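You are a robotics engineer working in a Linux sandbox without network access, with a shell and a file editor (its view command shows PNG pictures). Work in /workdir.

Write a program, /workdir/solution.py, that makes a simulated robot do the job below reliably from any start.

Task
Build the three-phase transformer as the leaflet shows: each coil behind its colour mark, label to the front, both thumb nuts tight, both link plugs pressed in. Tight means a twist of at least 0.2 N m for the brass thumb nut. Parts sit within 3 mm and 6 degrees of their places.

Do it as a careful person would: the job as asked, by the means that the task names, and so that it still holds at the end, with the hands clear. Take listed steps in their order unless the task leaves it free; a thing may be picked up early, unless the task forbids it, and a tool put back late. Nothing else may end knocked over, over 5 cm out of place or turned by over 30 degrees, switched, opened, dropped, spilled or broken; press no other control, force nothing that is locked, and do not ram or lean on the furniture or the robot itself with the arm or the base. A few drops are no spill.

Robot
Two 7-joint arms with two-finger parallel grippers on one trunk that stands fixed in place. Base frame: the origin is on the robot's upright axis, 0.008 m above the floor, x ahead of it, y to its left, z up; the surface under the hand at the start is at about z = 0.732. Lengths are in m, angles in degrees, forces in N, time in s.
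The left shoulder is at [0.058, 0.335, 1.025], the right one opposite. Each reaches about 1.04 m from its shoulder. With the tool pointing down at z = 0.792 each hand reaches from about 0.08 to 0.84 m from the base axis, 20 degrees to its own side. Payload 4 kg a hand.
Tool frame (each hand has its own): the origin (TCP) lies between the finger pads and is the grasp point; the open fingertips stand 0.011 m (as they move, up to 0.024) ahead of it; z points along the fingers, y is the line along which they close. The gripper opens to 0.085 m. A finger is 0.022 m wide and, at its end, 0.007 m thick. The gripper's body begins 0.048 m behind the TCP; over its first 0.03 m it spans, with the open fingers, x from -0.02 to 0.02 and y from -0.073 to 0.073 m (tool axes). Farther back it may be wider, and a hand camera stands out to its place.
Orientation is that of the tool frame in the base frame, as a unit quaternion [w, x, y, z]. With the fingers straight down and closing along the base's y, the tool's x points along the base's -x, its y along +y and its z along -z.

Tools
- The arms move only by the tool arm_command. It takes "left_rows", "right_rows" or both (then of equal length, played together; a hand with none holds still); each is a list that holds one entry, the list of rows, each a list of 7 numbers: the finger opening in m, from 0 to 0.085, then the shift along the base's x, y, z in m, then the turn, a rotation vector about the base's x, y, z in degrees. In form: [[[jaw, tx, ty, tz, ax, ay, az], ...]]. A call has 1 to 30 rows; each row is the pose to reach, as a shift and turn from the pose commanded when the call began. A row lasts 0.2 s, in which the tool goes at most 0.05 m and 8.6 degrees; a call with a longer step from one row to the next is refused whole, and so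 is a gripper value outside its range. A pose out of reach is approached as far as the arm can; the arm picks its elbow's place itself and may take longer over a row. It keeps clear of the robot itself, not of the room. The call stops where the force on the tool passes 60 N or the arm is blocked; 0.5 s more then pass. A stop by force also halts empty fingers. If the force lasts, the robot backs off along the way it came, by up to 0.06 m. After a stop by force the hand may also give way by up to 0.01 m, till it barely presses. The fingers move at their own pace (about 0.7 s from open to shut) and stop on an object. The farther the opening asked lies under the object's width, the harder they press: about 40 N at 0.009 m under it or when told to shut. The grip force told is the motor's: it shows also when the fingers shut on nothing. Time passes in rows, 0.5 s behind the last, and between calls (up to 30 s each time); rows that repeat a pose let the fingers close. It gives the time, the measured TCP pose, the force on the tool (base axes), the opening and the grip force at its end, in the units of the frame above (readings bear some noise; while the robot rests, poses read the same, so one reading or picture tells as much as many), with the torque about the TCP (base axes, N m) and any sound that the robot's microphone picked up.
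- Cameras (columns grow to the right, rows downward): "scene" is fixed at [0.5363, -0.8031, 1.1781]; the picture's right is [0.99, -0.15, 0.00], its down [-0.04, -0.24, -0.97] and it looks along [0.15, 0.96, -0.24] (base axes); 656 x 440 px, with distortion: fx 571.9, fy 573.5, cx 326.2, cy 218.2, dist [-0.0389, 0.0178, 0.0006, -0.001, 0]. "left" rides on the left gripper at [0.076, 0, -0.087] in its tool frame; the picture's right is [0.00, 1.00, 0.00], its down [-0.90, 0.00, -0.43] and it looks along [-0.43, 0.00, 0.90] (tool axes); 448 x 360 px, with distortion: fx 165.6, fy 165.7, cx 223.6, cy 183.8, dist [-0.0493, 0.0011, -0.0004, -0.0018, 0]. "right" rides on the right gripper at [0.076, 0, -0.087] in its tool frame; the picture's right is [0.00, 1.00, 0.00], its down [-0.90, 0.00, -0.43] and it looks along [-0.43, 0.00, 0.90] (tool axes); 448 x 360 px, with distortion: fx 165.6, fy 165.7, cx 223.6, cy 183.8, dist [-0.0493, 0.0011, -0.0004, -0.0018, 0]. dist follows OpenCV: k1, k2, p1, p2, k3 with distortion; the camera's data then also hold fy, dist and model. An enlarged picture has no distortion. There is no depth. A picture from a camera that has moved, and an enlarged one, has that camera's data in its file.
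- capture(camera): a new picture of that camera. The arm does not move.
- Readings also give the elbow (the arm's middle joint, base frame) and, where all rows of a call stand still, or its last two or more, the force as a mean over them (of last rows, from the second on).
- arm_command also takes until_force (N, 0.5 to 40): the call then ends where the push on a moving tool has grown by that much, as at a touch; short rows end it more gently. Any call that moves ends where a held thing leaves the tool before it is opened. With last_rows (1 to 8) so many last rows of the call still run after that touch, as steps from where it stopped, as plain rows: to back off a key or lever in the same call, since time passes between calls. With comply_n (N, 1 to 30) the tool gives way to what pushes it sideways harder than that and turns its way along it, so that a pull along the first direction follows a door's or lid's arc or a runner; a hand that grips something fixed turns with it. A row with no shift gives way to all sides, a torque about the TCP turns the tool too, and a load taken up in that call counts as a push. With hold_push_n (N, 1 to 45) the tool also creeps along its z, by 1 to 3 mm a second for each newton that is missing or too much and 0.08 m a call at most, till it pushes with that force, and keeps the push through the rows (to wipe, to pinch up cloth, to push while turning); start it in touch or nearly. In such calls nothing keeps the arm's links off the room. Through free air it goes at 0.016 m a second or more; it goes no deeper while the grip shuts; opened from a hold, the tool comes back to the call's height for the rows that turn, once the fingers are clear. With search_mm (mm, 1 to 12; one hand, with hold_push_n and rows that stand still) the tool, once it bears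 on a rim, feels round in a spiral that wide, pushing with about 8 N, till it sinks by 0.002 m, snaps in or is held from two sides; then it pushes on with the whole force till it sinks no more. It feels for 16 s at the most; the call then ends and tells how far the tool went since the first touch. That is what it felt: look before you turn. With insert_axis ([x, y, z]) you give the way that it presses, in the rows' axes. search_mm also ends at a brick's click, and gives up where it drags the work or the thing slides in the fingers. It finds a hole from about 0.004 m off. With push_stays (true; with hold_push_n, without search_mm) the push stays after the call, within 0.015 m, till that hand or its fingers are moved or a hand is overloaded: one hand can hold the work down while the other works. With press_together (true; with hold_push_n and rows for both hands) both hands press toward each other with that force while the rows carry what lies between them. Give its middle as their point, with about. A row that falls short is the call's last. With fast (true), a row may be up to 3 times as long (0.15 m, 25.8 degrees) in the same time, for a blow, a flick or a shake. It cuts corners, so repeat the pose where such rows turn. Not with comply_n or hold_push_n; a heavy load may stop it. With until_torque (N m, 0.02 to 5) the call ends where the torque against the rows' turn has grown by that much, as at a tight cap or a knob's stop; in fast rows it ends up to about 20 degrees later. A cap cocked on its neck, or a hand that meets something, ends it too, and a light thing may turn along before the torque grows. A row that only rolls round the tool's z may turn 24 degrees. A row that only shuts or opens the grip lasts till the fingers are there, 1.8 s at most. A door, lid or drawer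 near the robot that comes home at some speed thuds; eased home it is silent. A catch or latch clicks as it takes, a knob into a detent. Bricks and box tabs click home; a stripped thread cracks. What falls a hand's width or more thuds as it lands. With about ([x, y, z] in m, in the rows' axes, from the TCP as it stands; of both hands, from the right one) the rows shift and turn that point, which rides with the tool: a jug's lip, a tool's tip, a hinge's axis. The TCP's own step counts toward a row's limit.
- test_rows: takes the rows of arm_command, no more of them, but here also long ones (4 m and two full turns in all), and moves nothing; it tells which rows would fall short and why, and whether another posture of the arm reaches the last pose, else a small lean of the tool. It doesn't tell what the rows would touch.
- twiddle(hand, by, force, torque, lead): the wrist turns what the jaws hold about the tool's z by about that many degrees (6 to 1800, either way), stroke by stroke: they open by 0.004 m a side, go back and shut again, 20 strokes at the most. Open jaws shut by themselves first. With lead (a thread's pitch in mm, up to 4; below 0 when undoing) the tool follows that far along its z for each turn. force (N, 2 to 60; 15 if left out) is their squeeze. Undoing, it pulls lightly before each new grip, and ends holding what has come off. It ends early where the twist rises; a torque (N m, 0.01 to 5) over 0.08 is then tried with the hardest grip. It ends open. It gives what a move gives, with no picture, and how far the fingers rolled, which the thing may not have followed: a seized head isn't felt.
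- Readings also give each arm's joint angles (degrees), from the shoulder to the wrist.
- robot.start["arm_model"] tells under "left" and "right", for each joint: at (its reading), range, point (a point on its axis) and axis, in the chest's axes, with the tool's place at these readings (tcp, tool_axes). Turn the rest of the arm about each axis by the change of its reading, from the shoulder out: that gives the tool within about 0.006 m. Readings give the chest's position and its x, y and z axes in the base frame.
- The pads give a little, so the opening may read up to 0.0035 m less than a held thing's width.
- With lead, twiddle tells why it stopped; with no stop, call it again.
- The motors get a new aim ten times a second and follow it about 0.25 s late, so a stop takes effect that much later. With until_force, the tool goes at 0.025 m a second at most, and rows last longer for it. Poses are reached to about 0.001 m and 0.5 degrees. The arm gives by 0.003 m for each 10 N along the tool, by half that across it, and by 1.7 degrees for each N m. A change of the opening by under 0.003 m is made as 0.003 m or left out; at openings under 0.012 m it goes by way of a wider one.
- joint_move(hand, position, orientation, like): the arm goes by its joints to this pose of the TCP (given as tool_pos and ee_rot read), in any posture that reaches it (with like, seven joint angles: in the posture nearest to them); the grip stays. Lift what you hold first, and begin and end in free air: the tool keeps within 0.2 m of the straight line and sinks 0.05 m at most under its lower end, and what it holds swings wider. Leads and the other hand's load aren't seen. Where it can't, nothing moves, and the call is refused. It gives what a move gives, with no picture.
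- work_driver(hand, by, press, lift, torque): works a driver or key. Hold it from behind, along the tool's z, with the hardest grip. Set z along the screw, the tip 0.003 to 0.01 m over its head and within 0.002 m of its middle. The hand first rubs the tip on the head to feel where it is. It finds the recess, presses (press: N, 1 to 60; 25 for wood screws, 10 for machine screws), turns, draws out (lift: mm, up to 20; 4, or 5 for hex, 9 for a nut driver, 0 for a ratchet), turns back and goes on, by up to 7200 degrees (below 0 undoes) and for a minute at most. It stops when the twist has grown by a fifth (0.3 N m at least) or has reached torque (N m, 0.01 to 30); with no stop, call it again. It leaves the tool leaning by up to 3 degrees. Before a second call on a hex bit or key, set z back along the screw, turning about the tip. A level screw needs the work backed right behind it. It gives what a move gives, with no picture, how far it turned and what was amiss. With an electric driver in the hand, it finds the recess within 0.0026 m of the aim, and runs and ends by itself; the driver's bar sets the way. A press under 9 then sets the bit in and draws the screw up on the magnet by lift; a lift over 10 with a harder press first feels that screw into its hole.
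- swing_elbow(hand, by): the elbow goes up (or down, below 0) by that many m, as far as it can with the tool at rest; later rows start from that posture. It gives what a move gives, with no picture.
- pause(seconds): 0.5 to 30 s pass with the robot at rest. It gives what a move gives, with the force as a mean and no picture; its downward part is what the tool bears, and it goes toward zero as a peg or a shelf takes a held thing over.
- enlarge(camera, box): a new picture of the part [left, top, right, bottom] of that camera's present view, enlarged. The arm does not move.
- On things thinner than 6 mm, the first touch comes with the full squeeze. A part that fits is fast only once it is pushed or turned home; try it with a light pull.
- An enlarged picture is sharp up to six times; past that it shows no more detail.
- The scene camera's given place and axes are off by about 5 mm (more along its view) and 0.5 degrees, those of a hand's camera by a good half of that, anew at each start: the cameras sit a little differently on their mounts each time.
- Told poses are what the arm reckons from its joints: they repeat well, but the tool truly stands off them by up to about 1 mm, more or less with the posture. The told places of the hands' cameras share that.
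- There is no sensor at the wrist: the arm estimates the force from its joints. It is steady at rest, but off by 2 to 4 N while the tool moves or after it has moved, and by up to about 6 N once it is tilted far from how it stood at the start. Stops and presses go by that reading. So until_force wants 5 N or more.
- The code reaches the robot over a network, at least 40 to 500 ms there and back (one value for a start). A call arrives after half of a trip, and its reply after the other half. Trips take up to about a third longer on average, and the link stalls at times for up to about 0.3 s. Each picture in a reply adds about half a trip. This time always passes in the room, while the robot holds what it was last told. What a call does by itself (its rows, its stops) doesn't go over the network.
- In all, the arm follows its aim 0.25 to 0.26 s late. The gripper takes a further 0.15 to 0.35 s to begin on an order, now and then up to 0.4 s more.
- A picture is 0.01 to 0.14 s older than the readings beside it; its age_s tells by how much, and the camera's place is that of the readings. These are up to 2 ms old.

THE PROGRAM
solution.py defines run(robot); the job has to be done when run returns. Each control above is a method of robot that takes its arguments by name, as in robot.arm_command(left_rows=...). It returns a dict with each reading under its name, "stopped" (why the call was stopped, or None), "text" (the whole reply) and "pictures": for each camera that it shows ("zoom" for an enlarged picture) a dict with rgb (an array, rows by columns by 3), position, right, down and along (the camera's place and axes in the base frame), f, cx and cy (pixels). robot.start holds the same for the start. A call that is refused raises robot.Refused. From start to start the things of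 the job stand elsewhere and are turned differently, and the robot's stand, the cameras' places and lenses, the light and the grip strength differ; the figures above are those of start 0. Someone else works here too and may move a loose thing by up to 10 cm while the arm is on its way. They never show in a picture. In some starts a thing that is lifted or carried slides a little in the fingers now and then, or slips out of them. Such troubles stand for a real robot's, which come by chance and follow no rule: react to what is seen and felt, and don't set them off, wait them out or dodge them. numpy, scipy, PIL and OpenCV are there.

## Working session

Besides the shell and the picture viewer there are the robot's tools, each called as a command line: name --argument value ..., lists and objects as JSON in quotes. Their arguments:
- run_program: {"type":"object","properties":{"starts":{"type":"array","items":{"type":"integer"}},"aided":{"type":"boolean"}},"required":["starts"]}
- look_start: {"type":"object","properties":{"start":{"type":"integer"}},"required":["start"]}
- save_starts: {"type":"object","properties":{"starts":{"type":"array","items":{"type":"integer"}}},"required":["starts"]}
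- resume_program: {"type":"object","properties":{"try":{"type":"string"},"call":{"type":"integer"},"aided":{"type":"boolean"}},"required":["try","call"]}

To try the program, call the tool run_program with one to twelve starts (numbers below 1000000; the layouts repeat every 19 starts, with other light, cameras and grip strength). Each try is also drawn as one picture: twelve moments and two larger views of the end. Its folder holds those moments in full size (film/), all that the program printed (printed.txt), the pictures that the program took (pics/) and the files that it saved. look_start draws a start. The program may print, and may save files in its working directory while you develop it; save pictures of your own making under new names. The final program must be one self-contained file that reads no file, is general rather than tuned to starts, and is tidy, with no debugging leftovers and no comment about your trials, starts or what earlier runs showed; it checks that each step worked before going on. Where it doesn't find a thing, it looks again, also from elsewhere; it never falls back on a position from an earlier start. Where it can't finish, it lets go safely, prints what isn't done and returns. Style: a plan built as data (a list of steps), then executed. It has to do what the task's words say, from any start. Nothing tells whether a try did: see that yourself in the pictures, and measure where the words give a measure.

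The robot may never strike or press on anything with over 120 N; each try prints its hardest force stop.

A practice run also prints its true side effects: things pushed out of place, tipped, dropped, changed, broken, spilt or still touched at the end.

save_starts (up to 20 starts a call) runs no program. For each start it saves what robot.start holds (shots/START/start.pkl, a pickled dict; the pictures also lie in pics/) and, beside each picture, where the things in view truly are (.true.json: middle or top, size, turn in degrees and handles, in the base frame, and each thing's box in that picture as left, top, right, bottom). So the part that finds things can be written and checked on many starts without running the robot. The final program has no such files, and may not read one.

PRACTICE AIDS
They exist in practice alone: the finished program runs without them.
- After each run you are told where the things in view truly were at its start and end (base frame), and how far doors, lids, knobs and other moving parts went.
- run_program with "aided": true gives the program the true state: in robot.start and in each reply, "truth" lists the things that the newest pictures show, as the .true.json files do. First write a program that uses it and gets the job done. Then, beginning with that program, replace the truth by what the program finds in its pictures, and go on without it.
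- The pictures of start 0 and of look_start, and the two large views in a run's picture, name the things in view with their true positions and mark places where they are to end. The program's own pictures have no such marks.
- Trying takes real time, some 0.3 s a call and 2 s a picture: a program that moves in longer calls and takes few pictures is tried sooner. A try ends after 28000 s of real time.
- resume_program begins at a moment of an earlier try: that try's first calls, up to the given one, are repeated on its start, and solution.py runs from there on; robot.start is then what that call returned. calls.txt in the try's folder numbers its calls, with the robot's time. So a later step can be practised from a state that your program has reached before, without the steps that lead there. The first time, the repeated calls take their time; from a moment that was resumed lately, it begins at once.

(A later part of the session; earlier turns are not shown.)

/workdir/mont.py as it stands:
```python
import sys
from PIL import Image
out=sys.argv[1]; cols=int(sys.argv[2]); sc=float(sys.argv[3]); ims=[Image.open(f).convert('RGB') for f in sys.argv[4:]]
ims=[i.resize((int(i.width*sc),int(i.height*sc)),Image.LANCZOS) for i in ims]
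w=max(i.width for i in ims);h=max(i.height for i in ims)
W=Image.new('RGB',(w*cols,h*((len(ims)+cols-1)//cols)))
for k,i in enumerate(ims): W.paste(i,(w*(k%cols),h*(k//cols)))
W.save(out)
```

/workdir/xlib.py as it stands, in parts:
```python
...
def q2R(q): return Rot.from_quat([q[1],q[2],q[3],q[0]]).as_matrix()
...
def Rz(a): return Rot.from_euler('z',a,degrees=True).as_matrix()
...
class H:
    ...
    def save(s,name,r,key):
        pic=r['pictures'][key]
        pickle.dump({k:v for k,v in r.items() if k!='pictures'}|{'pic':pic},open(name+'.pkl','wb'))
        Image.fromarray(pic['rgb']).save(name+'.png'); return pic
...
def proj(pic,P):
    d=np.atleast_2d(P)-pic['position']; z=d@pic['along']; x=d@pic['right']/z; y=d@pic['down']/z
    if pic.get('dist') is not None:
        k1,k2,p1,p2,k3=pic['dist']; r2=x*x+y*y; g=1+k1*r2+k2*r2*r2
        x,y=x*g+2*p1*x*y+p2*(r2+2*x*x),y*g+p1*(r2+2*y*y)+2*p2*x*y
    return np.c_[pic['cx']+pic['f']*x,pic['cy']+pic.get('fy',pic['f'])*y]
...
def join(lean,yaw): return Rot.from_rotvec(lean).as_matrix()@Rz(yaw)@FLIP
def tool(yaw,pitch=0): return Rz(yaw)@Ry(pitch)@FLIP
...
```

```bash
cd /workdir; head -44 runs/006_start13/printed.txt | cut -c1-130; python3 - <<'E'
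import pickle,numpy as np,cv2
from xlib import *
out=[]
for nm,ax in [('g90_85',0),('g0_85',1),('g0_35',1),('g0_0',1)]:
    d=pickle.load(open(f'runs/004_start13/{nm}.pkl','rb')); pic=d['pic']; p=np.array([0.5,0.35,0.98]); az=np.degrees(np.arctan2(*(p-pic['position'])[1::-1])); R=tool(az+90*(1-ax))
    s=0.0004; a,z=np.meshgrid(np.arange(-0.08,0.08 if ax else 0.12,s),np.arange(-0.19,0.04,s))
    P=p+a.reshape(-1,1)*R[:,ax]+z.reshape(-1,1)*R[:,2]
    uv=proj(pic,P).reshape(*a.shape,2).astype(np.float32)
    im=cv2.remap(pic['rgb'],uv[...,0],uv[...,1],cv2.INTER_LINEAR); im=(255*(im/255.)**0.6).astype(np.uint8)
    for i in range(0,im.shape[1],25): im[::3,i]=(255,0,0) if i==200 else (0,0,255)
    for i in range(0,im.shape[0],25): im[i,::3]=(255,0,0) if i==475 else (0,0,255)
    out.append(im)
Image.fromarray(np.hstack(out)).save('tmp/a.png'); print(d.keys(),d['text'])
E
```

```text
zero [-0.1  0.3  0.4] [0.4497, 0.251, 0.7997] [0.003, 1.0, 0.003, -0.002] [-0.4, 0.3, 1.6] 1.0 None
zero [-0.1  0.  -0.1] [0.4496, 0.251, 0.7996] [0.003, 1.0, 0.003, -0.002] [-0.4, 0.3, 1.6] 1.0 None
zero [0. 0. 0.] [0.4496, 0.251, 0.7996] [0.003, 1.0, 0.003, -0.002] [-0.5, 0.3, 1.6] 1.1 None
zero [0. 0. 0.] [0.4496, 0.251, 0.7996] [0.003, 1.0, 0.003, -0.002] [-0.4, 0.3, 1.7] 1.0 None
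z2 [ 0.2  0.  -0.2] [0.4498, 0.251, 0.7974] [0.003, 1.0, 0.003, -0.003] [-0.5, -0.1, 1.6] 1.0 None
z2 [-0.1  0.  -0. ] [0.4497, 0.251, 0.7954] [0.003, 1.0, 0.003, -0.003] [-0.7, 0.1, 1.6] 1.0 None
z2 [ 0.  -0.3 -0. ] [0.4497, 0.2507, 0.7934] [0.003, 1.0, 0.003, -0.003] [-0.6, 0.3, 1.6] 1.1 None
z2 [0.1 0.3 0.1] [0.4498, 0.251, 0.7915] [0.003, 1.0, 0.003, -0.002] [-0.3, 0.0, 1.7] 1.0 None
z2 [-0.1  0.  -0. ] [0.4497, 0.251, 0.7895] [0.003, 1.0, 0.003, -0.002] [-0.3, 0.4, 1.9] 1.0 None
z2 [ 0.3  0.1 -0.2] [0.45, 0.2511, 0.7873] [0.003, 1.0, 0.003, -0.002] [-0.7, 0.4, 1.9] 1.0 None
z2 [ 0.1 -0.3  0.1] [0.4501, 0.2508, 0.7854] [0.003, 1.0, 0.003, -0.003] [-0.4, 0.5, 1.8] 1.1 None
z2 [-0.3 -0.1  0.8] [0.4498, 0.2507, 0.7842] [0.003, 1.0, 0.003, -0.002] [-0.7, 0.6, 2.0] 1.0 None
x.3 [-0.2  0.   0.1] [0.4499, 0.2507, 0.7843] [0.003, 1.0, 0.003, -0.002] [-0.7, 0.6, 2.0] 1.1 None
x.3 [ 0.6 -0.4 -1.1] [0.4508, 0.2503, 0.7832] [0.003, 1.0, 0.003, -0.003] [-0.9, 0.8, 1.7] 1.0 None
x.3 [-0.5  0.3  0.8] [0.4506, 0.2506, 0.784] [0.003, 1.0, 0.003, -0.002] [-1.0, 0.8, 1.3] 1.0 None
x.3 [-0.4  0.   0. ] [0.4505, 0.2506, 0.784] [0.003, 1.0, 0.003, -0.002] [-1.0, 0.9, 1.3] 1.1 None
x.3 [ 0.5 -0.6  0. ] [0.4513, 0.25, 0.784] [0.003, 1.0, 0.003, -0.002] [-1.1, 1.2, 1.1] 1.0 None
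x.3 [ 0.4  0.8 -0.2] [0.452, 0.2508, 0.7838] [0.003, 1.0, 0.003, -0.002] [-1.1, 0.6, 0.9] 1.0 None
z2hold [-0.1  0.2  0.1] [0.4519, 0.251, 0.7859] [0.003, 1.0, 0.003, -0.002] [-1.1, 0.8, -0.3] 1.6 None
z2hold [-0.2 -0.1 -0.1] [0.4517, 0.2509, 0.7878] [0.003, 1.0, 0.003, -0.002] [-0.5, 0.7, -0.8] 1.6 None
z2hold [-0.1 -0.1  0. ] [0.4516, 0.2508, 0.7898] [0.003, 1.0, 0.003, -0.002] [-0.5, 0.4, -0.3] 1.6 None
z2hold [ 0.   0.3 -0.1] [0.4516, 0.2511, 0.7917] [0.003, 1.0, 0.003, -0.002] [0.1, -0.2, -0.5] 1.6 None
z20 [ 0.1 -0.1  0.4] [0.4517, 0.251, 0.8121] [0.003, 1.0, 0.003, -0.001] [-0.4, -0.7, -1.5] 1.2 None
z20 [-0.2  0.  -0.5] [0.4515, 0.251, 0.7916] [0.003, 1.0, 0.003, -0.003] [0.3, -0.8, 0.9] 1.2 None
z20 [ 0.8 -0.6  0.3] [0.4523, 0.2504, 0.8119] [0.003, 1.0, 0.003, -0.002] [-0.5, -0.1, -0.8] 1.2 None
z20 [-0.8  0.5 -0.1] [0.4515, 0.2509, 0.7918] [0.003, 1.0, 0.003, -0.003] [0.0, 0.2, 1.0] 1.2 None
z20 [ 0.1 -0.2  0.1] [0.4516, 0.2507, 0.8119] [0.003, 1.0, 0.003, -0.002] [-0.2, -0.2, -0.8] 1.2 None
z20 [ 0.5 -0.4 -0.1] [0.4521, 0.2503, 0.7918] [0.003, 1.0, 0.003, -0.002] [0.5, 0.2, 0.3] 1.2 None
z2uf [-0.7  0.4  0.2] [0.4514, 0.2507, 0.79] [0.003, 1.0, 0.003, -0.002] [0.8, 0.0, 0.7] 1.1 None
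z2uf [ 0.4 -0.1 -0.2] [0.4518, 0.2506, 0.7878] [0.003, 1.0, 0.003, -0.002] [0.7, 0.1, 0.9] 0.9 None
z2uf [0.  0.  0.1] [0.4518, 0.2506, 0.7859] [0.003, 1.0, 0.003, -0.003] [0.7, -0.2, 0.6] 1.0 None
z2uf [-0.3  0.  -0. ] [0.4515, 0.2506, 0.7839] [0.003, 1.0, 0.003, -0.003] [1.4, -0.5, 0.6] 1.0 None
[0.4517, 0.2505, 0.7842]
[0.4517, 0.2505, 0.7841]
[0.4517, 0.2505, 0.7841]
touch [0.2 0.1 7.5] [0.4517, 0.2507, 0.7614] [0.003, 1.0, 0.003, -0.002] [-0.6, -0.2, 0.2] 7.6 stopped in row 14 (left hand): the 
time: 49.8
left_tool_pos: [0.4517, 0.2507, 0.7614]
left_ee_rot: [0.003, 1.0, 0.003, -0.002]
left_contact_force: [-0.6, -0.2, 0.2]
left_moment: [-0.1, 0.08, 0.0]
left_grip_width: 0.0
left_grip_force: 25.9
left_joint angles: [11.6, 38.6, 0.8, 115.3, -1.8, 26.2, -9.6]
dict_keys(['stopped', 'text', '2.74 times; it has an f, cx and cy of its own', 'truth', 'pic']) 2.74 times; it has an f, cx and cy of its own
```

View /workdir/tmp/a.png

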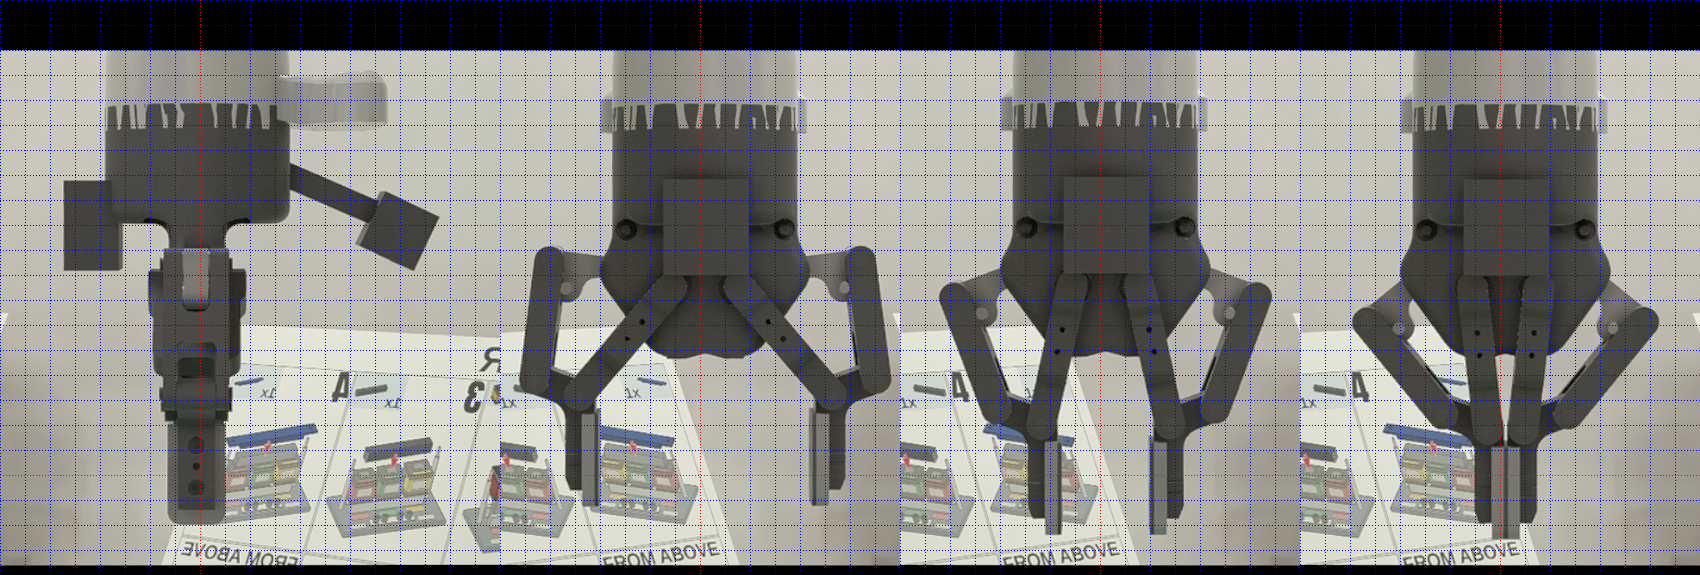

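```bash
cd /workdir; cat > tri.py <<'E'
import pickle,numpy as np,cv2
from xlib import *
from scipy.optimize import least_squares
np.set_printoptions(precision=1,suppress=True,linewidth=200)
names=[f'b{i}{s}' for i in (0,1,3) for s in ('','s','l','r')]
pics={n:pickle.load(open(f'runs/004_start13/{n}.pkl','rb'))['pic'] for n in names}
def px(u,v):
    i,j=int(u//492),int(v//393); return names[j*4+i],np.array([(u-492*i)/1.1,(v-393*j)/1.1])
obs={'s0':[(683,63),(596,650),(886,1044)],'s1':[(700,146),(673,643),(815,1027)],'s2':[(722,285),(813,633),(679,995)],'s3':[(735,355),(890,627),(602,976)],
'studL':[(1194,92),(1113,677)],'studR':[(1700,350),(1849,664),(1607,1060)],'shR':[(1688,272),(1793,639),(1640,959)],
'U0':[(1143,262),(1314,656),(1226,863)],'U1':[(1234,253),(1296,567),(1185,921)],'U2':[(1237,348),(1392,557),(1083,908)],'U3':[(1151,357),(1405,648),(1121,853)],
'V0':[(797,116),(796,1068),(654,541)],'V1':[(875,108),(771,1119)],'V2':[(887,263),(634,1090)],'V3':[(816,269),(650,1036),(812,528)],
'mU0':[(1023,248),(1386,696),(401,944)],'mU3':[(1038,379),(568,547),(345,927)],
'strip0':[(641,3),(556,674),(942,985)],'strip3':[(709,387),(936,643),(562,887)],'strip2':[(787,379),(935,564),(546,975)],
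'railF':[(1095,231),(364,978)],'railB':[(1254,215),(1313,479)],'railB2':[(1220,219),(1318,516)],'plateBL':[(1331,99),(71,491)],'plateFL':[(121,21),(117,675),(446,893)],'plateFR':[(178,321),(392,652),(70,800)],
'lab0':[(139,50),(135,666),(415,907)],'lab2':[(175,107),(177,641),(352,915)]}
b=np.array([0.584,0.248,0.737]);B=Rz(-85)
keys=list(obs)
def cam(p,c):
    M=np.c_[p['right'],p['down'],p['along']]; q=dict(p); q['position']=p['position']+M@c[:3]; M=M@Rot.from_rotvec(c[3:]).as_matrix(); q['right'],q['down'],q['along']=M.T; return q
def res(x):
    r=[]
    for k,P in zip(keys,x[6:].reshape(-1,3)):
        for o in obs[k]:
            n,uv=px(*o); r+=list(proj(cam(pics[n],x[:6]),b+B@P)[0]-uv)
    return np.r_[r,x[:3]/0.003,x[3:6]/0.005]
s=least_squares(res,np.zeros(6+3*len(keys)),loss='soft_l1',x_scale=0.001)
print(s.x[:3]*1e3,np.degrees(s.x[3:6])*10,np.median(abs(s.fun)))
for k,P in zip(keys,s.x[6:].reshape(-1,3)): print(k,P*1e3)
np.save('tmp/cal13.npy',s.x[:6])
E
python3 tri.py
```

```text
[-0.2  0.8  0.2] [ 2.3  2.  -1.3] 0.3669296214715274
s0 [-36.3 -49.7  32. ]
s1 [-17.5 -49.2  31.7]
s2 [ 16.7 -49.3  32. ]
s3 [ 35.4 -49.1  31.9]
studL [-95.7  18.8 133.8]
studR [ 94.6  19.5 134.7]
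shR [ 94.4  19.4 112.4]
U0 [-71.6   8.6  93.9]
U1 [-71.6  29.   95. ]
U2 [-50.1  29.5  95. ]
U3 [-50.9   9.   94.8]
V0 [-20.4 -27.3  18.4]
V1 [-20.5  -8.2  17.1]
V2 [19.1 -8.9 17.8]
V3 [ 18.7 -27.2  18.3]
mU0 [-81.  -27.6  18.3]
mU3 [-42.1 -28.5  14.4]
strip0 [-49.  -60.4  18.1]
strip3 [ 48.3 -60.2  18.9]
strip2 [ 48.  -38.4  20. ]
railF [-83.1  -4.2  26.2]
railB [-82.1  41.5  40.1]
railB2 [-82.   32.   42.1]
plateBL [-112.2   69.1   12.1]
plateFL [-109.9  -69.4    9.9]
plateFR [110.  -66.4  13.2]
lab0 [-92.6 -59.7  17. ]
lab2 [-58.  -42.8  14.5]
```

```bash
mkdir -p /workdir/src; cd /workdir; cat > src/10_geometry.py <<'E'
# ---------------------------------------------------------------------------
# Geometry. A pose is a 4 x 4 matrix; lengths are in metres, angles in degrees.
# ---------------------------------------------------------------------------

MM = 0.001
UP = np.array([0.0, 0.0, 1.0])
CUBE = np.array(list(itertools.product((-1.0, 1.0), repeat=3)))


def pose(position=(0, 0, 0), axes=np.eye(3)):
    result = np.eye(4)
    result[:3, :3], result[:3, 3] = axes, position
    return result


def turn(axis, angle):
    return pose(axes=Rotation.from_euler(axis, angle, degrees=True).as_matrix())


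def shift(x=0.0, y=0.0, z=0.0):
    return pose((x, y, z))


def apply(frame, points):
    return np.asarray(points) @ frame[:3, :3].T + frame[:3, 3]


def nudged(frame, step):
    """The pose shifted by step[:3] and turned in place by the rotation vector step[3:] (rad)."""
    return pose(frame[:3, 3] + step[:3], Rotation.from_rotvec(step[3:]).as_matrix() @ frame[:3, :3])


def step_between(first, second):
    spin = Rotation.from_matrix(second[:3, :3] @ first[:3, :3].T).as_rotvec()
    return np.r_[second[:3, 3] - first[:3, 3], spin]


def apart(first, second):
    """Distance and angle between two poses."""
    step = step_between(first, second)
    return norm(step[:3]), np.degrees(norm(step[3:]))


def wrap(angle):
    return (angle + 180.0) % 360.0 - 180.0


def heading(vector):
    return np.degrees(np.arctan2(vector[1], vector[0]))


def tilt(frame):
    return np.degrees(np.arccos(np.clip(frame[2, 2], -1, 1)))


def swing(source, target):
    """The shortest rotation vector that takes one unit vector to another."""
    axis = np.cross(source, target)
    return axis / max(norm(axis), 1e-12) * np.arctan2(norm(axis), np.dot(source, target))


def box(x, y, z):
    """A box from its three ranges in mm, as (pose of its middle, half sizes)."""
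    ranges = np.array([x, y, z], float) * MM
    return pose(ranges.mean(1)), np.abs(ranges[:, 1] - ranges[:, 0]) / 2


def placed(frame, boxes):
    return [(frame @ middle, half) for middle, half in boxes]


def corners(boxes):
    return np.vstack([apply(middle, CUBE * half) for middle, half in boxes])


def skin(boxes, spacing):
    """Points spread over the faces of boxes."""
    result = []
    for middle, half in boxes:
        ticks = [np.linspace(-1, 1, int(np.ceil(2 * size / spacing)) + 1) for size in half]
        grid = np.stack(np.meshgrid(*ticks), -1).reshape(-1, 3)
        result.append(apply(middle, grid[np.abs(grid).max(1) == 1] * half))
    return np.vstack(result)


def clearance(points, boxes):
    """Each point's distance from the nearest box (below 0 inside it)."""
    result = np.ones(len(points))
    for middle, half in boxes:
        over = np.abs((points - middle[:3, 3]) @ middle[:3, :3]) - half
        result = np.minimum(result, norm(np.maximum(over, 0), axis=1) + np.minimum(over.max(1), 0))
    return result


def hidden(eye, points, boxes, margin=0.0):
    """Which points have a box, grown by the margin, between them and the eye."""
    result = np.zeros(len(points), bool)
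    for middle, half in boxes:
        origin = (eye - middle[:3, 3]) @ middle[:3, :3]
        rays = (points - eye) @ middle[:3, :3] + 1e-12
        size = np.maximum(half + margin, 0)
        first, second = (-size - origin) / rays, (size - origin) / rays
        enter, leave = np.minimum(first, second).max(1), np.maximum(first, second).min(1)
        result |= (enter < leave) & (enter < 1) & (leave > 0)
    return result
E
cat > src/00_head.py <<'E'
"""Builds the three-phase transformer kit with the left hand and its camera."""

import itertools

import cv2
import numpy as np
from numpy.linalg import inv, norm
from scipy.optimize import least_squares
from scipy.spatial.transform import Rotation
E
cat > dims.py <<'E'
# offline: fit the kit's dimensions to the close-up pictures
exec(open('src/00_head.py').read()+open('src/10_geometry.py').read())
import pickle
from PIL import Image
np.set_printoptions(precision=2,suppress=True,linewidth=200)
class V:
    def __init__(s,f):
        p=pickle.load(open(f,'rb'))['pic']; s.rgb=p['rgb']; s.f=p['f']; s.c=np.array([p['cx'],p['cy']])
        s.told=pose(p['position'],Rotation.from_matrix(np.c_[p['right'],p['down'],p['along']]).as_matrix()); s.cam=s.told
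        s.tone=cv2.GaussianBlur(np.sqrt(s.rgb.astype(np.float32)/255+0.02),(0,0),0.8)
    def project(s,P):
        q=(P-s.cam[:3,3])@s.cam[:3,:3]; return s.c+s.f*q[...,:2]/np.maximum(q[...,2:],1e-3)
def line(a,b,n=10):
    a,b=np.array(a,float),np.array(b,float); t=np.linspace(0.1,0.9,n)[:,None]
    return np.c_[(a+(b-a)*t)*MM,np.tile((b-a)/norm(b-a),(n,1))]
def rect(x,y,z,a,b,n=10):
    c=[(x-a,y-b,z),(x+a,y-b,z),(x+a,y+b,z),(x-a,y+b,z)]
    return np.vstack([line(c[i-1],c[i],n) for i in range(4)])
def circ(x,y,z,r,n=24):
    t=np.arange(n)*2*np.pi/n
    return np.c_[(x+r*np.cos(t))*MM,(y+r*np.sin(t))*MM,np.full(n,z*MM),-np.sin(t),np.cos(t),0*t]
def cyl(eye,x,y,z0,z1,r,n=10):
    d=eye[:2]/MM-[x,y]; a=np.arctan2(d[1],d[0]); b=np.arccos(min(r/norm(d),1))
    return np.vstack([line((x+r*np.cos(t),y+r*np.sin(t),z0),(x+r*np.cos(t),y+r*np.sin(t),z1),n) for t in (a-b,a+b)])
def measure(v,E,T,reach,solids):
    P=apply(T,E[:,:3]); uv=v.project(P); t=v.project(apply(T,E[:,:3]+1e-4*E[:,3:]))-uv; t/=norm(t,axis=1)[:,None]+1e-12; n=np.c_[-t[:,1],t[:,0]]
    ok=~hidden(v.cam[:3,3],P,placed(T,solids),-0.0002)&(uv>reach+3).all(1)&(uv<np.array(v.rgb.shape[1::-1])-reach-4).all(1)
    s=np.arange(-reach-1,reach+1.1,0.5)
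    prof=0
    for k in (-2,-1,0,1,2):
        g=(uv[:,None]+s[None,:,None]*n[:,None]+k*t[:,None]).astype(np.float32)
        prof=prof+cv2.remap(v.tone,g[...,0],g[...,1],cv2.INTER_LINEAR)/5
    G=norm(prof[:,2:]-prof[:,:-2],axis=2); s=s[2:-2]; m=G[:,1:-1]
    pk=(m>=G[:,:-2])&(m>=G[:,2:])
    sc=pk*m/(m+0.03)*np.exp(-(s/reach)**2); i=sc.argmax(1); r=np.arange(len(i))
    a,b,c=G[r,i],G[r,i+1],G[r,i+2]; off=s[i]+0.25*(a-c)/np.minimum(a-2*b+c,-1e-9)
    good=ok&(sc[r,i]>0.2)
    return good,n,(uv*n).sum(1)+off,ok,uv
def solve(views,build,par,sig,reaches=(8,5,3,2,2),groups=None,gs=(0.0003,0.0007)):
    keys=list(par); x0=np.array([par[k] for k in keys],float); S=np.array([sig.get(k,3.0) for k in keys])
    groups=groups or [0]*len(views); ng=max(groups)+1
    x0=np.r_[x0,np.zeros(6*ng)]; S=np.r_[S,np.tile(np.repeat(gs,3),ng)]; x=x0.copy()
    def setup(x):
        p=dict(zip(keys,x)); c=np.array([p.get('c%d'%i,0) for i in range(6)])*([MM]*3+[np.pi/180]*3)
        for v,g in zip(views,groups):
            v.cam=nudged(v.told,x[len(keys)+6*g:][:6])@nudged(np.eye(4),c)
            if not hasattr(v,'c0'): v.c0=v.c.copy()
            v.c=v.c0+[p.get('du',0),p.get('dv',0)]
        return p
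    for reach in reaches:
        p=setup(x); M=[]
        for v in views:
            T,E,sol=build(p,v); M.append(measure(v,E,T,max(2,int(reach*v.f/600)),sol))
        def res(y):
            p=setup(x0+y*S); r=[]
            for v,(g,n,d,_,_) in zip(views,M):
                T,E,sol=build(p,v); e=((v.project(apply(T,E[g,:3]))*n[g]).sum(1)-d[g]); c=reach/5
                r.append(np.sign(e)*c*np.sqrt(np.log1p((e/c)**2)))
            return np.r_[np.concatenate(r),y]
        s=least_squares(res,(x-x0)/S,max_nfev=6,diff_step=None); x=x0+s.x*S
    p=setup(x); sd=np.sqrt(np.diag(inv(s.jac.T@s.jac)))*S
    print('rms',np.sqrt(np.mean(s.fun**2)),len(s.fun)); print(' '.join(f'{k}={p[k]:.2f}({e:.2f})' for k,e in zip(keys,sd)))
    if ng>1: print(x[len(keys):].reshape(-1,6)*([1e3]*3+[57.3]*3))
    return p
def draw(views,build,p,name,cols=3,sc=1.4):
    ims=[]
    for v in views:
        T,E,sol=build(p,v); g,n,d,ok,uv=measure(v,E,T,2,sol); im=cv2.resize(v.rgb,None,fx=sc,fy=sc,interpolation=cv2.INTER_CUBIC)
        for q,a in zip(uv[ok],g[ok]): cv2.circle(im,tuple(int(round(w*16)) for w in (q+.5)*sc-.5),20,(255,0,255) if a else (0,255,255),-1,cv2.LINE_AA,4)
        ims.append(im)
    while len(ims)%cols: ims.append(ims[0]*0)
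    Image.fromarray(np.vstack([np.hstack(ims[i:i+cols]) for i in range(0,len(ims),cols)])).save(name)
E
cat > dims_base.py <<'E'
from dims import *
D='runs/004_start13/'
views=[V(D+f'b{i}{s}.pkl') for i in range(5) for s in ('','s','l','r')]
par=dict(x=584,y=248,z=737,yaw=-85,c0=0,c1=0,c2=0,c3=.2,c4=.2,c5=-.1,du=0,dv=0,pz=14.2,mx=62,my=-18,ma=20,mb=10,lx=77,ly=-51,la=18,lb=9,s1=17.5,s2=36.5,sy=-50,sz=30,sr=4.6,sr2=3.3,px=62,py=20,tz=94,ta=10.5,tb=12,stx=96,r1=5,r2=3,sh=112,top=135,r3=2)
sig=dict(c3=.5,c4=.5,c5=.5,x=1,y=1,z=0.3,py=0.01,px=0.01)
cache={}
def build(p,v):
    T=pose(np.array([p['x'],p['y'],p['z']])*MM)@turn('z',p['yaw']); eye=apply(inv(T),v.cam[:3,3])
    key=tuple(p.values())
    if cache.get('k')!=key:
        E=[rect(k*p['mx'],p['my'],p['pz'],p['ma'],p['mb']) for k in (-1,0,1)]+[rect(k*p['lx'],p['ly'],p['pz'],p['la'],p['lb']) for k in (-1,1)]
        E+=[circ(x,p['sy'],p['sz'],r) for x in (-p['s2'],-p['s1'],p['s1'],p['s2']) for r in (p['sr'],)]
        E+=[rect(k*p['px'],p['py'],p['tz'],p['ta'],p['ta']) for k in (-1,0,1)]
        E+=[line((k*p['px']+a*p['tb'],p['py']+b*p['tb'],45),(k*p['px']+a*p['tb'],p['py']+b*p['tb'],92)) for k in (-1,0,1) for a in (-1,1) for b in (-1,1)]
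        E+=[circ(k*p['stx'],p['py'],p['top'],p['r3'],12) for k in (-1,1)]+[circ(k*p['stx'],p['py'],p['sh'],p['r1']-.3,16) for k in (-1,1)]
        cache.update(k=key,E=np.vstack(E))
    E=[cache['E']]+[cyl(eye,k*p['stx'],p['py'],*a) for k in (-1,1) for a in ((50,110,p['r1']),(115,133,p['r2']))]
    return T,np.vstack(E),SOL
SOL=[box((k*62-12,k*62+12),(8,32),(14,92)) for k in (-1,0,1)]+[box((-84,84),(-3,43),(14,41))]+[box((x-6,x+6),(-56,-44),(14,28)) for x in (-36.5,-17.5,17.5,36.5)]
p=solve(views,build,par,sig,(8,5,3,2,2),[i//4 for i in range(20)])
draw([views[i] for i in (0,1,2,7,13,15)],build,p,'tmp/a.png')
E
time python3 dims_base.py
```

```text
rms 0.28315236135101157 5398
x=583.79(0.16) y=248.58(0.15) z=737.04(0.29) yaw=-84.70(0.12) c0=-0.22(0.23) c1=0.50(0.36) c2=-4.15(0.58) c3=0.13(0.03) c4=0.19(0.06) c5=-0.26(0.10) du=-0.33(0.05) dv=-0.55(0.06) pz=14.81(0.70) mx=62.02(0.04) my=-17.97(0.04) ma=20.01(0.02) mb=10.03(0.02) lx=76.04(0.05) ly=-51.97(0.06) la=18.07(0.04) lb=9.13(0.04) s1=17.82(0.05) s2=36.86(0.05) sy=-50.66(0.04) sz=30.74(0.70) sr=4.02(0.02) sr2=3.30(3.00) px=62.00(0.01) py=20.00(0.01) tz=94.78(0.69) ta=10.51(0.01) tb=11.99(0.02) stx=97.01(0.04) r1=4.94(0.02) r2=2.97(0.02) sh=113.08(0.69) top=135.71(0.69) r3=1.99(0.02)
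[[ 0.2  -0.11  0.09 -0.02  0.01  0.  ]
 [-0.05  0.14 -0.09 -0.04  0.01 -0.01]
 [-0.    0.04  0.02 -0.01 -0.01  0.02]
 [-0.09 -0.1  -0.15 -0.01 -0.    0.  ]
 [-0.03 -0.03  0.09 -0.03  0.   -0.02]]
real	0m16.310s
user	0m19.341s
sys	0m0.204s
```

View /workdir/tmp/a.png

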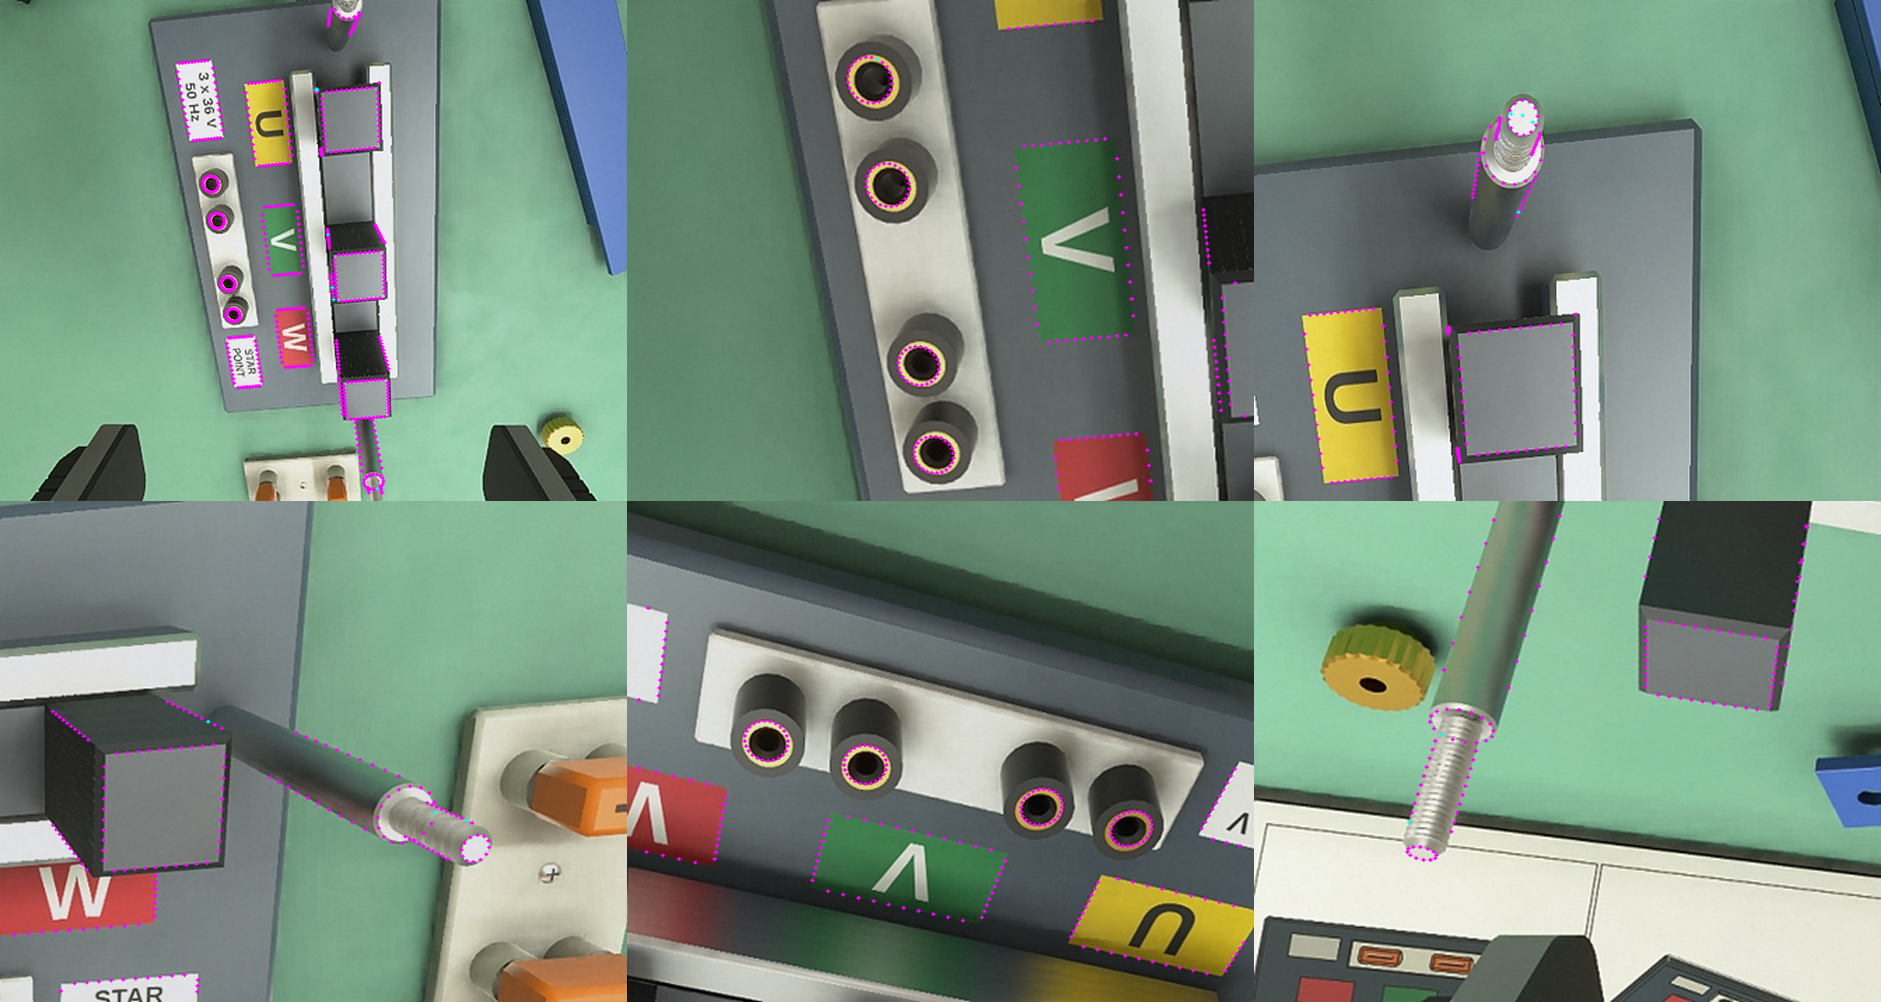

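```bash
cd /workdir; sed -i "s/for r in (p\['sr'\],)/for r in (p['sr'],p['sr2'])/; s/sr=4.6,sr2=3.3/sr=5.0,sr2=3.7/; s/s1=17.5,s2=36.5,sy=-50,/s1=17.5,s2=36.5,sy=-50.3,/; s/c2=0,/c2=-3.5,/; s/du=0,dv=0/du=-.5,dv=-.5/; s/stx=96/stx=97/; s/lx=77,ly=-51/lx=76,ly=-52/; s/y=248,z=737,yaw=-85/y=248.5,z=737,yaw=-84.7/; s/py=0.01,/py=0.01,du=.01,dv=.01,tz=0.01,/; s/(8,5,3,2,2),\[i/(4,3,2,2,2),[i/" dims_base.py; python3 dims_base.py
cat > dims_parts.py <<'E'
from dims import *
import sys
from xlib import q2R
D='runs/004_start13/'
C=dict(c0=-0.22,c1=0.5,c2=-3.6,c3=.13,c4=.19,c5=-.26,du=-.5,dv=-.5); CS={k:0.001 for k in C}
def P(p): return pose(np.array([p['x'],p['y'],p['z']])*MM)@turn('z',p['yaw'])
outs=[]
def go(files,build,par,sig,name,reaches=(12,8,5,3,2,2),groups=None):
    views=[V(D+f+'.pkl') for f in files]; print(name)
    p=solve(views,build,par|C,sig|CS,reaches,groups or list(range(len(views))),gs=(0.00015,0.0004)); draw(views[:3],build,p,f'tmp/d_{name}.png',3,1.2); return p
def coil(p,v):
    a=p['a']; E=[rect(0,0,52,a,a),rect(0,0,52,p['h'],p['h']),rect(0,p['ly'],52,p['la'],p['lb']),rect(0,0,52-p['t'],a,a),rect(0,0,p['t'],a,a),rect(0,0,0,a,a),rect(0,0,p['w0'],p['b'],p['b']),rect(0,0,p['w1'],p['b'],p['b'])]
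    E+=[line((i*p['b'],j*p['b'],10),(i*p['b'],j*p['b'],42)) for i in (-1,1) for j in (-1,1)]
    return P(p),np.vstack(E),[box((-24,24),(-24,24),(0,52)),box((-25.9,25.9),(-25.9,25.9),(49.7,52)),box((-25.9,25.9),(-25.9,25.9),(0,2.3))]
go(['coil0','coil1','coil2'],coil,dict(x=508,y=463,z=737,yaw=-93,a=26,h=12.6,ly=-19.5,la=20,lb=4.5,t=2.5,w0=10,w1=42,b=24.5),dict(z=.3),'coil',(6,4,3,2,2))
def nut(p,v):
    T=P(p); eye=apply(inv(T),v.cam[:3,3])
    return T,np.vstack([circ(0,0,16,p['r'],100),circ(0,0,16,p['h'],40),circ(0,0,p['z0'],p['r'],100),cyl(eye,0,0,6,15,p['r2'])]),[(turn('z',a)@shift(z=.0105),np.array([.0118,.0031,.0052])) for a in range(0,180,30)]
go(['nut0','nut1'],nut,dict(x=758,y=108,z=737,yaw=0,r=12.5,h=3.2,z0=5,r2=12.8),dict(z=.3),'nut')
def bar(p,v):
    E=[rect(0,0,15,p['a'],p['b'],30),rect(0,0,p['z0'],p['a'],p['b'],30)]+[circ(k*p['hx'],0,15,p['r']) for k in (-1,1)]+[line((-p['l'],k*p['lb'],0),(p['l'],k*p['lb'],0),20) for k in (-1,1)]+[line((j*p['l'],k*p['lb'],0),(j*p['l'],k*p['lb'],9),6) for k in (-1,1) for j in (-1,1)]
    return P(p),np.vstack(E),[box((-109.5,109.5),(-16,16),(10.5,15)),box((-69,69),(-16,16),(0,11))]
go(['bar1','bar1a','bar0a','bar0','bar0b','bar1b'],bar,dict(x=726,y=331,z=737,yaw=-63,a=110,b=16.5,hx=97,r=4.5,z0=10,l=74,lb=16.5),dict(z=.3,hx=.01),'bar',groups=[1,1,0,0,0,1])
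def yoke(p,v):
    E=[rect(0,0,z,p['a'],p['b'],20) for z in (0,24)]+[line((i*p['a'],j*p['b'],0),(i*p['a'],j*p['b'],24)) for i in (-1,1) for j in (-1,1)]
    return P(p),np.vstack(E),[box((-73.8,73.8),(-11.8,11.8),(0,24))]
go(['yoke0','yoke1'],yoke,dict(x=389,y=419,z=737,yaw=-38,a=74,b=12),dict(z=.3),'yoke')
def plug(p,v):
    a,b,c=p['a'],p['b'],p['c']
    E=[rect(0,0,35,p['la'],p['lb']),rect(0,0,35,a-c,b-c)]
    for i in (-1,1):
        for j in (-1,1): E+=[line((i*a,j*(b-c),p['z0']+c),(i*a,j*(b-c),35-c)),line((i*(a-c),j*b,p['z0']+c),(i*(a-c),j*b,35-c))]
        for z in (p['z0']+c,35-c): E+=[line((-a+c,i*b,z),(a-c,i*b,z)),line((i*a,-b+c,z),(i*a,b-c,z),5)]
    return P(p),np.vstack(E),[box((-13.5,13.5),(-6.3,6.3),(15,33)),box((-15.3,15.3),(-4.5,4.5),(15,33))]
go(['plug0','plug1','plug2'],plug,dict(x=551,y=60,z=746.4,yaw=-85,a=15.5,b=6.5,c=2,la=9.5,lb=1,z0=13),dict(z=.5),'plug',(8,5,3,2,2))
E
python3 dims_parts.py | grep -v '^ *\[' | sed 's/c0=.*//'; python3 mont.py tmp/a.png 1 1 tmp/d_coil.png tmp/d_bar.png tmp/d_plug.png
```

```text
rms 0.2434331916222434 6353
x=583.83(0.15) y=248.59(0.15) z=737.16(0.28) yaw=-84.70(0.12) c0=-0.24(0.22) c1=0.19(0.21) c2=-3.63(0.28) c3=0.13(0.03) c4=0.19(0.06) c5=-0.26(0.10) du=-0.50(0.01) dv=-0.50(0.01) pz=14.04(0.09) mx=62.02(0.04) my=-17.97(0.04) ma=20.01(0.02) mb=10.02(0.02) lx=76.04(0.05) ly=-51.98(0.06) la=18.07(0.04) lb=9.12(0.04) s1=17.50(0.02) s2=36.50(0.02) sy=-50.00(0.04) sz=29.98(0.07) sr=4.65(0.01) sr2=3.44(0.01) px=62.00(0.01) py=20.00(0.01) tz=94.00(0.01) ta=10.51(0.01) tb=11.99(0.02) stx=97.01(0.04) r1=4.94(0.02) r2=2.97(0.02) sh=112.33(0.07) top=134.94(0.08) r3=1.98(0.02)
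[[ 0.27 -0.16  0.05 -0.02  0.01  0.  ]
 [-0.06  0.18 -0.13 -0.05  0.01 -0.  ]
 [ 0.04  0.1   0.08 -0.01 -0.01  0.02]
 [-0.24 -0.15 -0.23 -0.01  0.01 -0.  ]
 [ 0.01  0.03  0.06 -0.03 -0.01 -0.02]]
coil
rms 0.2702826105318502 673
x=508.15(0.10) y=463.06(0.11) z=737.62(0.14) yaw=-93.16(0.07) a=25.97(0.04) h=12.62(0.03) ly=-19.48(0.06) la=20.03(0.05) lb=4.55(0.05) t=3.05(0.07) w0=9.38(0.12) w1=41.37(0.09) b=24.99(0.03) 
nut
rms 0.49168647286414946 418
x=758.18(0.16) y=108.25(0.13) z=737.57(0.18) yaw=-0.00(3.00) r=12.02(0.03) h=3.31(0.02) z0=5.14(0.08) r2=13.00(0.03) 
bar
rms 0.2914667794443153 1084
x=726.21(0.13) y=331.58(0.13) z=736.98(0.13) yaw=-63.04(0.02) a=109.81(0.04) b=16.28(0.02) hx=97.00(0.01) r=4.28(0.03) z0=15.00(0.05) l=74.23(0.08) lb=17.04(0.06) 
yoke
rms 0.2734731445342449 292
x=389.24(0.13) y=418.19(0.17) z=737.30(0.25) yaw=-38.28(0.07) a=73.93(0.13) b=12.00(0.06) 
plug
rms 0.2792520682668519 524
x=550.98(0.11) y=59.74(0.11) z=746.70(0.17) yaw=-84.69(0.14) a=15.48(0.04) b=6.49(0.03) c=1.97(0.03) la=9.59(0.04) lb=0.91(0.04) z0=10.74(0.14) 
```

View /workdir/tmp/a.png

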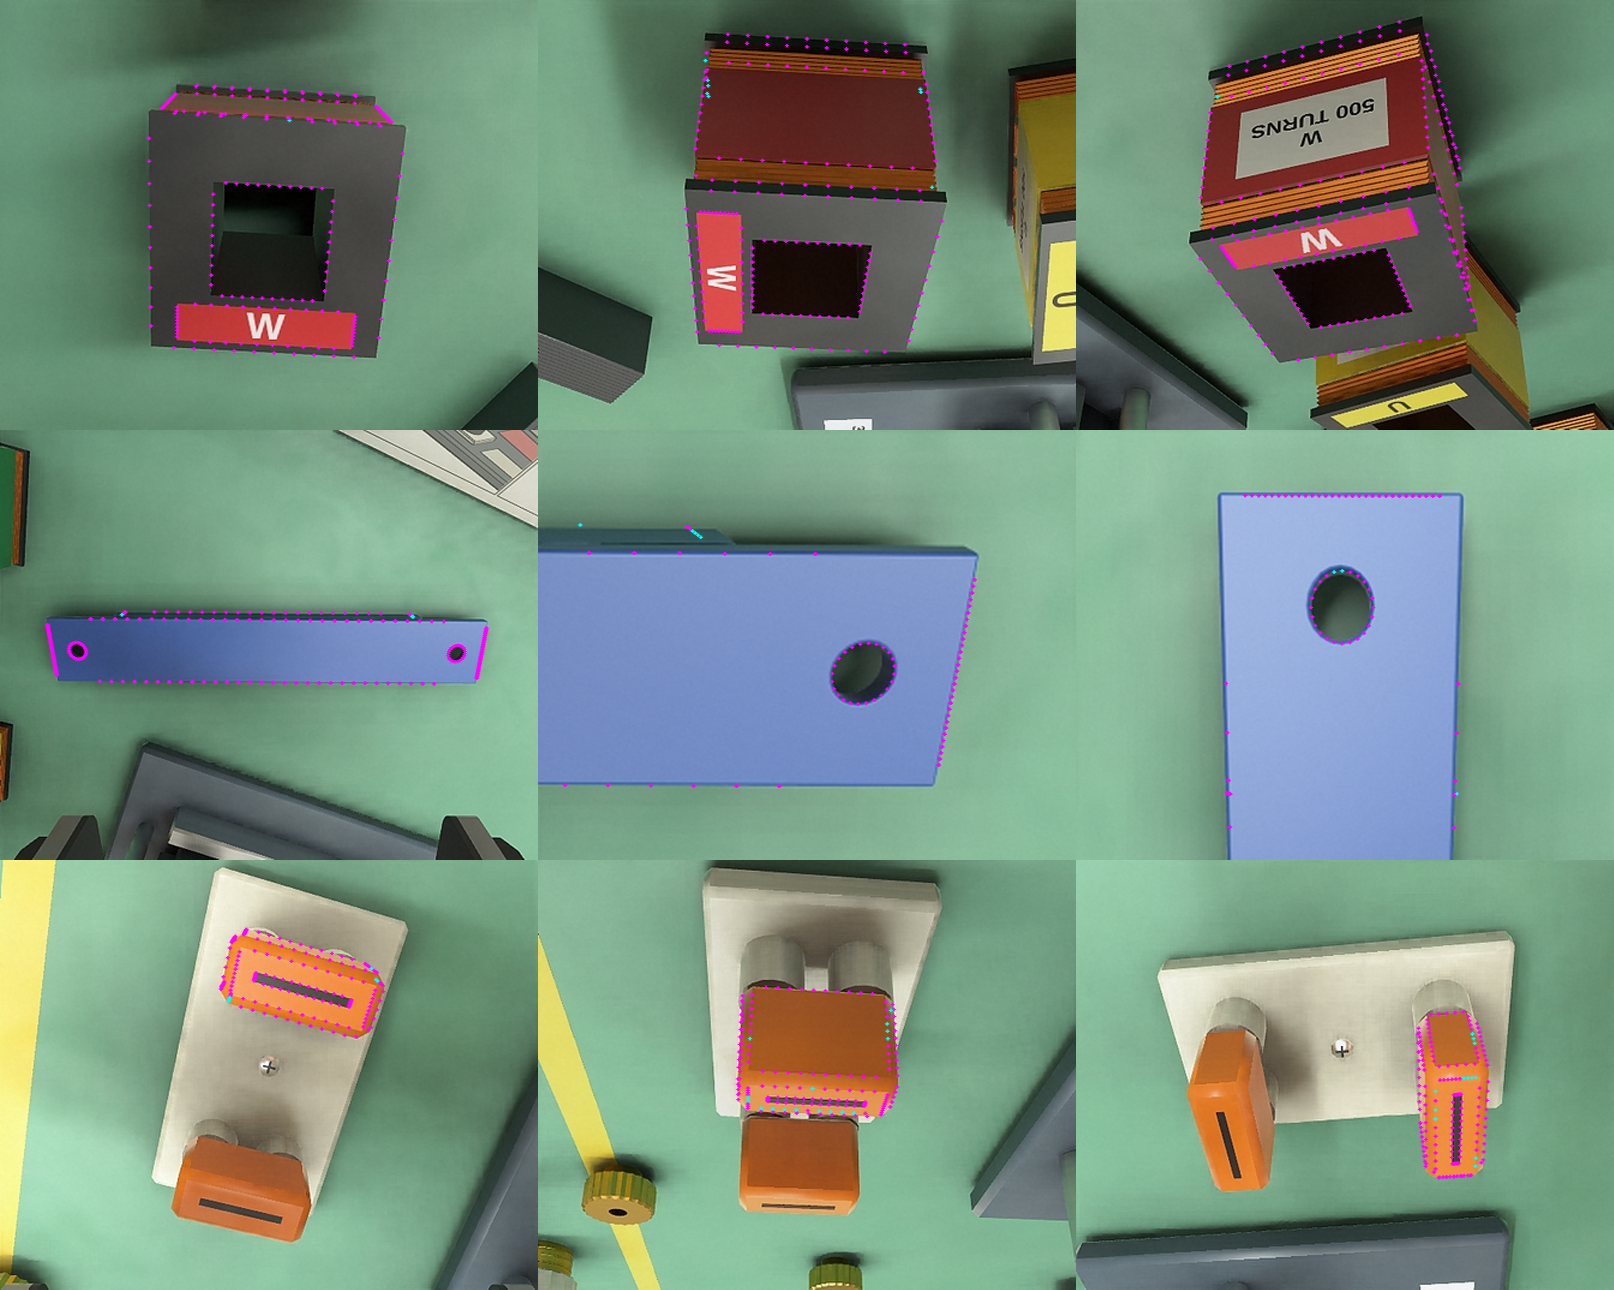

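```bash
cd /workdir; cat > dims_f.py <<'E'
from dims import *
from xlib import q2R
np.set_printoptions(precision=3)
M=[]
for s in range(19):
    d=pickle.load(open(f'shots/{s}/start.pkl','rb')); p=d['pictures']['left']
    m=inv(pose(d['left_tool_pos'],q2R(d['left_ee_rot'])))@pose(p['position'],np.c_[p['right'],p['down'],p['along']])
    M.append(np.r_[m[:3,3]*1e3,np.degrees(np.arctan2(m[0,2],m[2,2])),np.degrees(m[1,2]),np.degrees(m[1,1])])
print(np.array(M)[[0,1,2,13]],np.mean(M,0),np.std(M,0))
d=pickle.load(open('runs/004_start13/f_shutall.pkl','rb')); print(d.keys()); p=d['pic']
D='runs/004_start13/'
NOM=pose([0.076,0,-0.087])@turn('y',-25.4)@turn('z',90)
print(inv(pose(p['position'],np.c_[p['right'],p['down'],p['along']])@inv(NOM))@[0.4998, 0.3498, 0.9797,1]*1e3)
views=[V(D+f+'.pkl') for f in ('f_open_l','f_open_r','f_shut')]
for v,w in zip(views,(0,0,1)): v.told=NOM; v.w=w
C=dict(c0=-0.22,c1=0.3,c2=-3.6,c3=.13,c4=.19,c5=-.26,du=-.5,dv=-.5); CS={k:0.001 for k in C}|dict(c0=2,c1=2,c2=2,c4=.5,c5=.5)
def build(p,v):
    h,tip=(p['h1'],p['tip1']) if v.w else (p['h0'],p['tip0']); E=[]
    for k in (-1,1):
        E+=[line((p['x'],k*(h+y),tip-p['l']),(p['x'],k*(h+y),tip-6),20) for y in (p['y1'],p['y2'])]
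        E+=[line((p['x'],k*(h+p['y1']),tip-p['l']),(p['x'],k*(h+p['y2']),tip-p['l']),10),line((p['x']-1,k*(h+p['y1']),tip-p['e']),(p['x']-1,k*(h+p['y2']),tip-p['e']),10)]
        if not v.w: E+=[line((-p['x'],k*h,tip-p['l']),(-p['x'],k*h,tip-6),20),line((-6,k*h,tip),(6,k*h,tip),10)]
    return np.eye(4),np.vstack(E),[]
p=solve(views,build,dict(h0=42.6,tip0=10.8,h1=0,tip1=24.2,x=11,l=37.5,y1=1,y2=6.8,e=2)|C,CS|dict(h0=.05,h1=.3,tip1=.1),(12,8,5,3,2,2),gs=(1e-6,1e-6))
draw(views,build,p,'tmp/a.png',3,1.2)
E
python3 dims_f.py
```

```text
[[ 76.327   0.    -86.753 -25.372   0.069   0.011]
 [ 77.1     0.054 -86.4   -25.54    0.008  -0.052]
 [ 76.4     0.293 -86.499 -25.555   0.037   0.076]
 [ 76.4     0.    -86.7   -25.499   0.011  -0.12 ]] [ 76.491   0.191 -86.524 -25.5     0.016  -0.012] [0.429 0.134 0.221 0.06  0.057 0.056]
dict_keys(['stopped', 'text', 'taken', 'truth', 'pic'])
[  -0.129   -0.251   -0.357 1000.   ]
rms 0.26491905770495605 304
h0=42.60(0.05) tip0=11.40(0.14) h1=-0.10(0.28) tip1=24.20(0.10) x=11.61(0.22) l=38.72(0.43) y1=0.72(0.29) y2=5.62(0.32) e=3.79(0.65) c0=0.21(0.11) c1=0.61(0.17) c2=-2.94(0.26) c3=0.13(0.00) c4=0.05(0.05) c5=-0.10(0.02) du=-0.50(0.00) dv=-0.50(0.00)
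```

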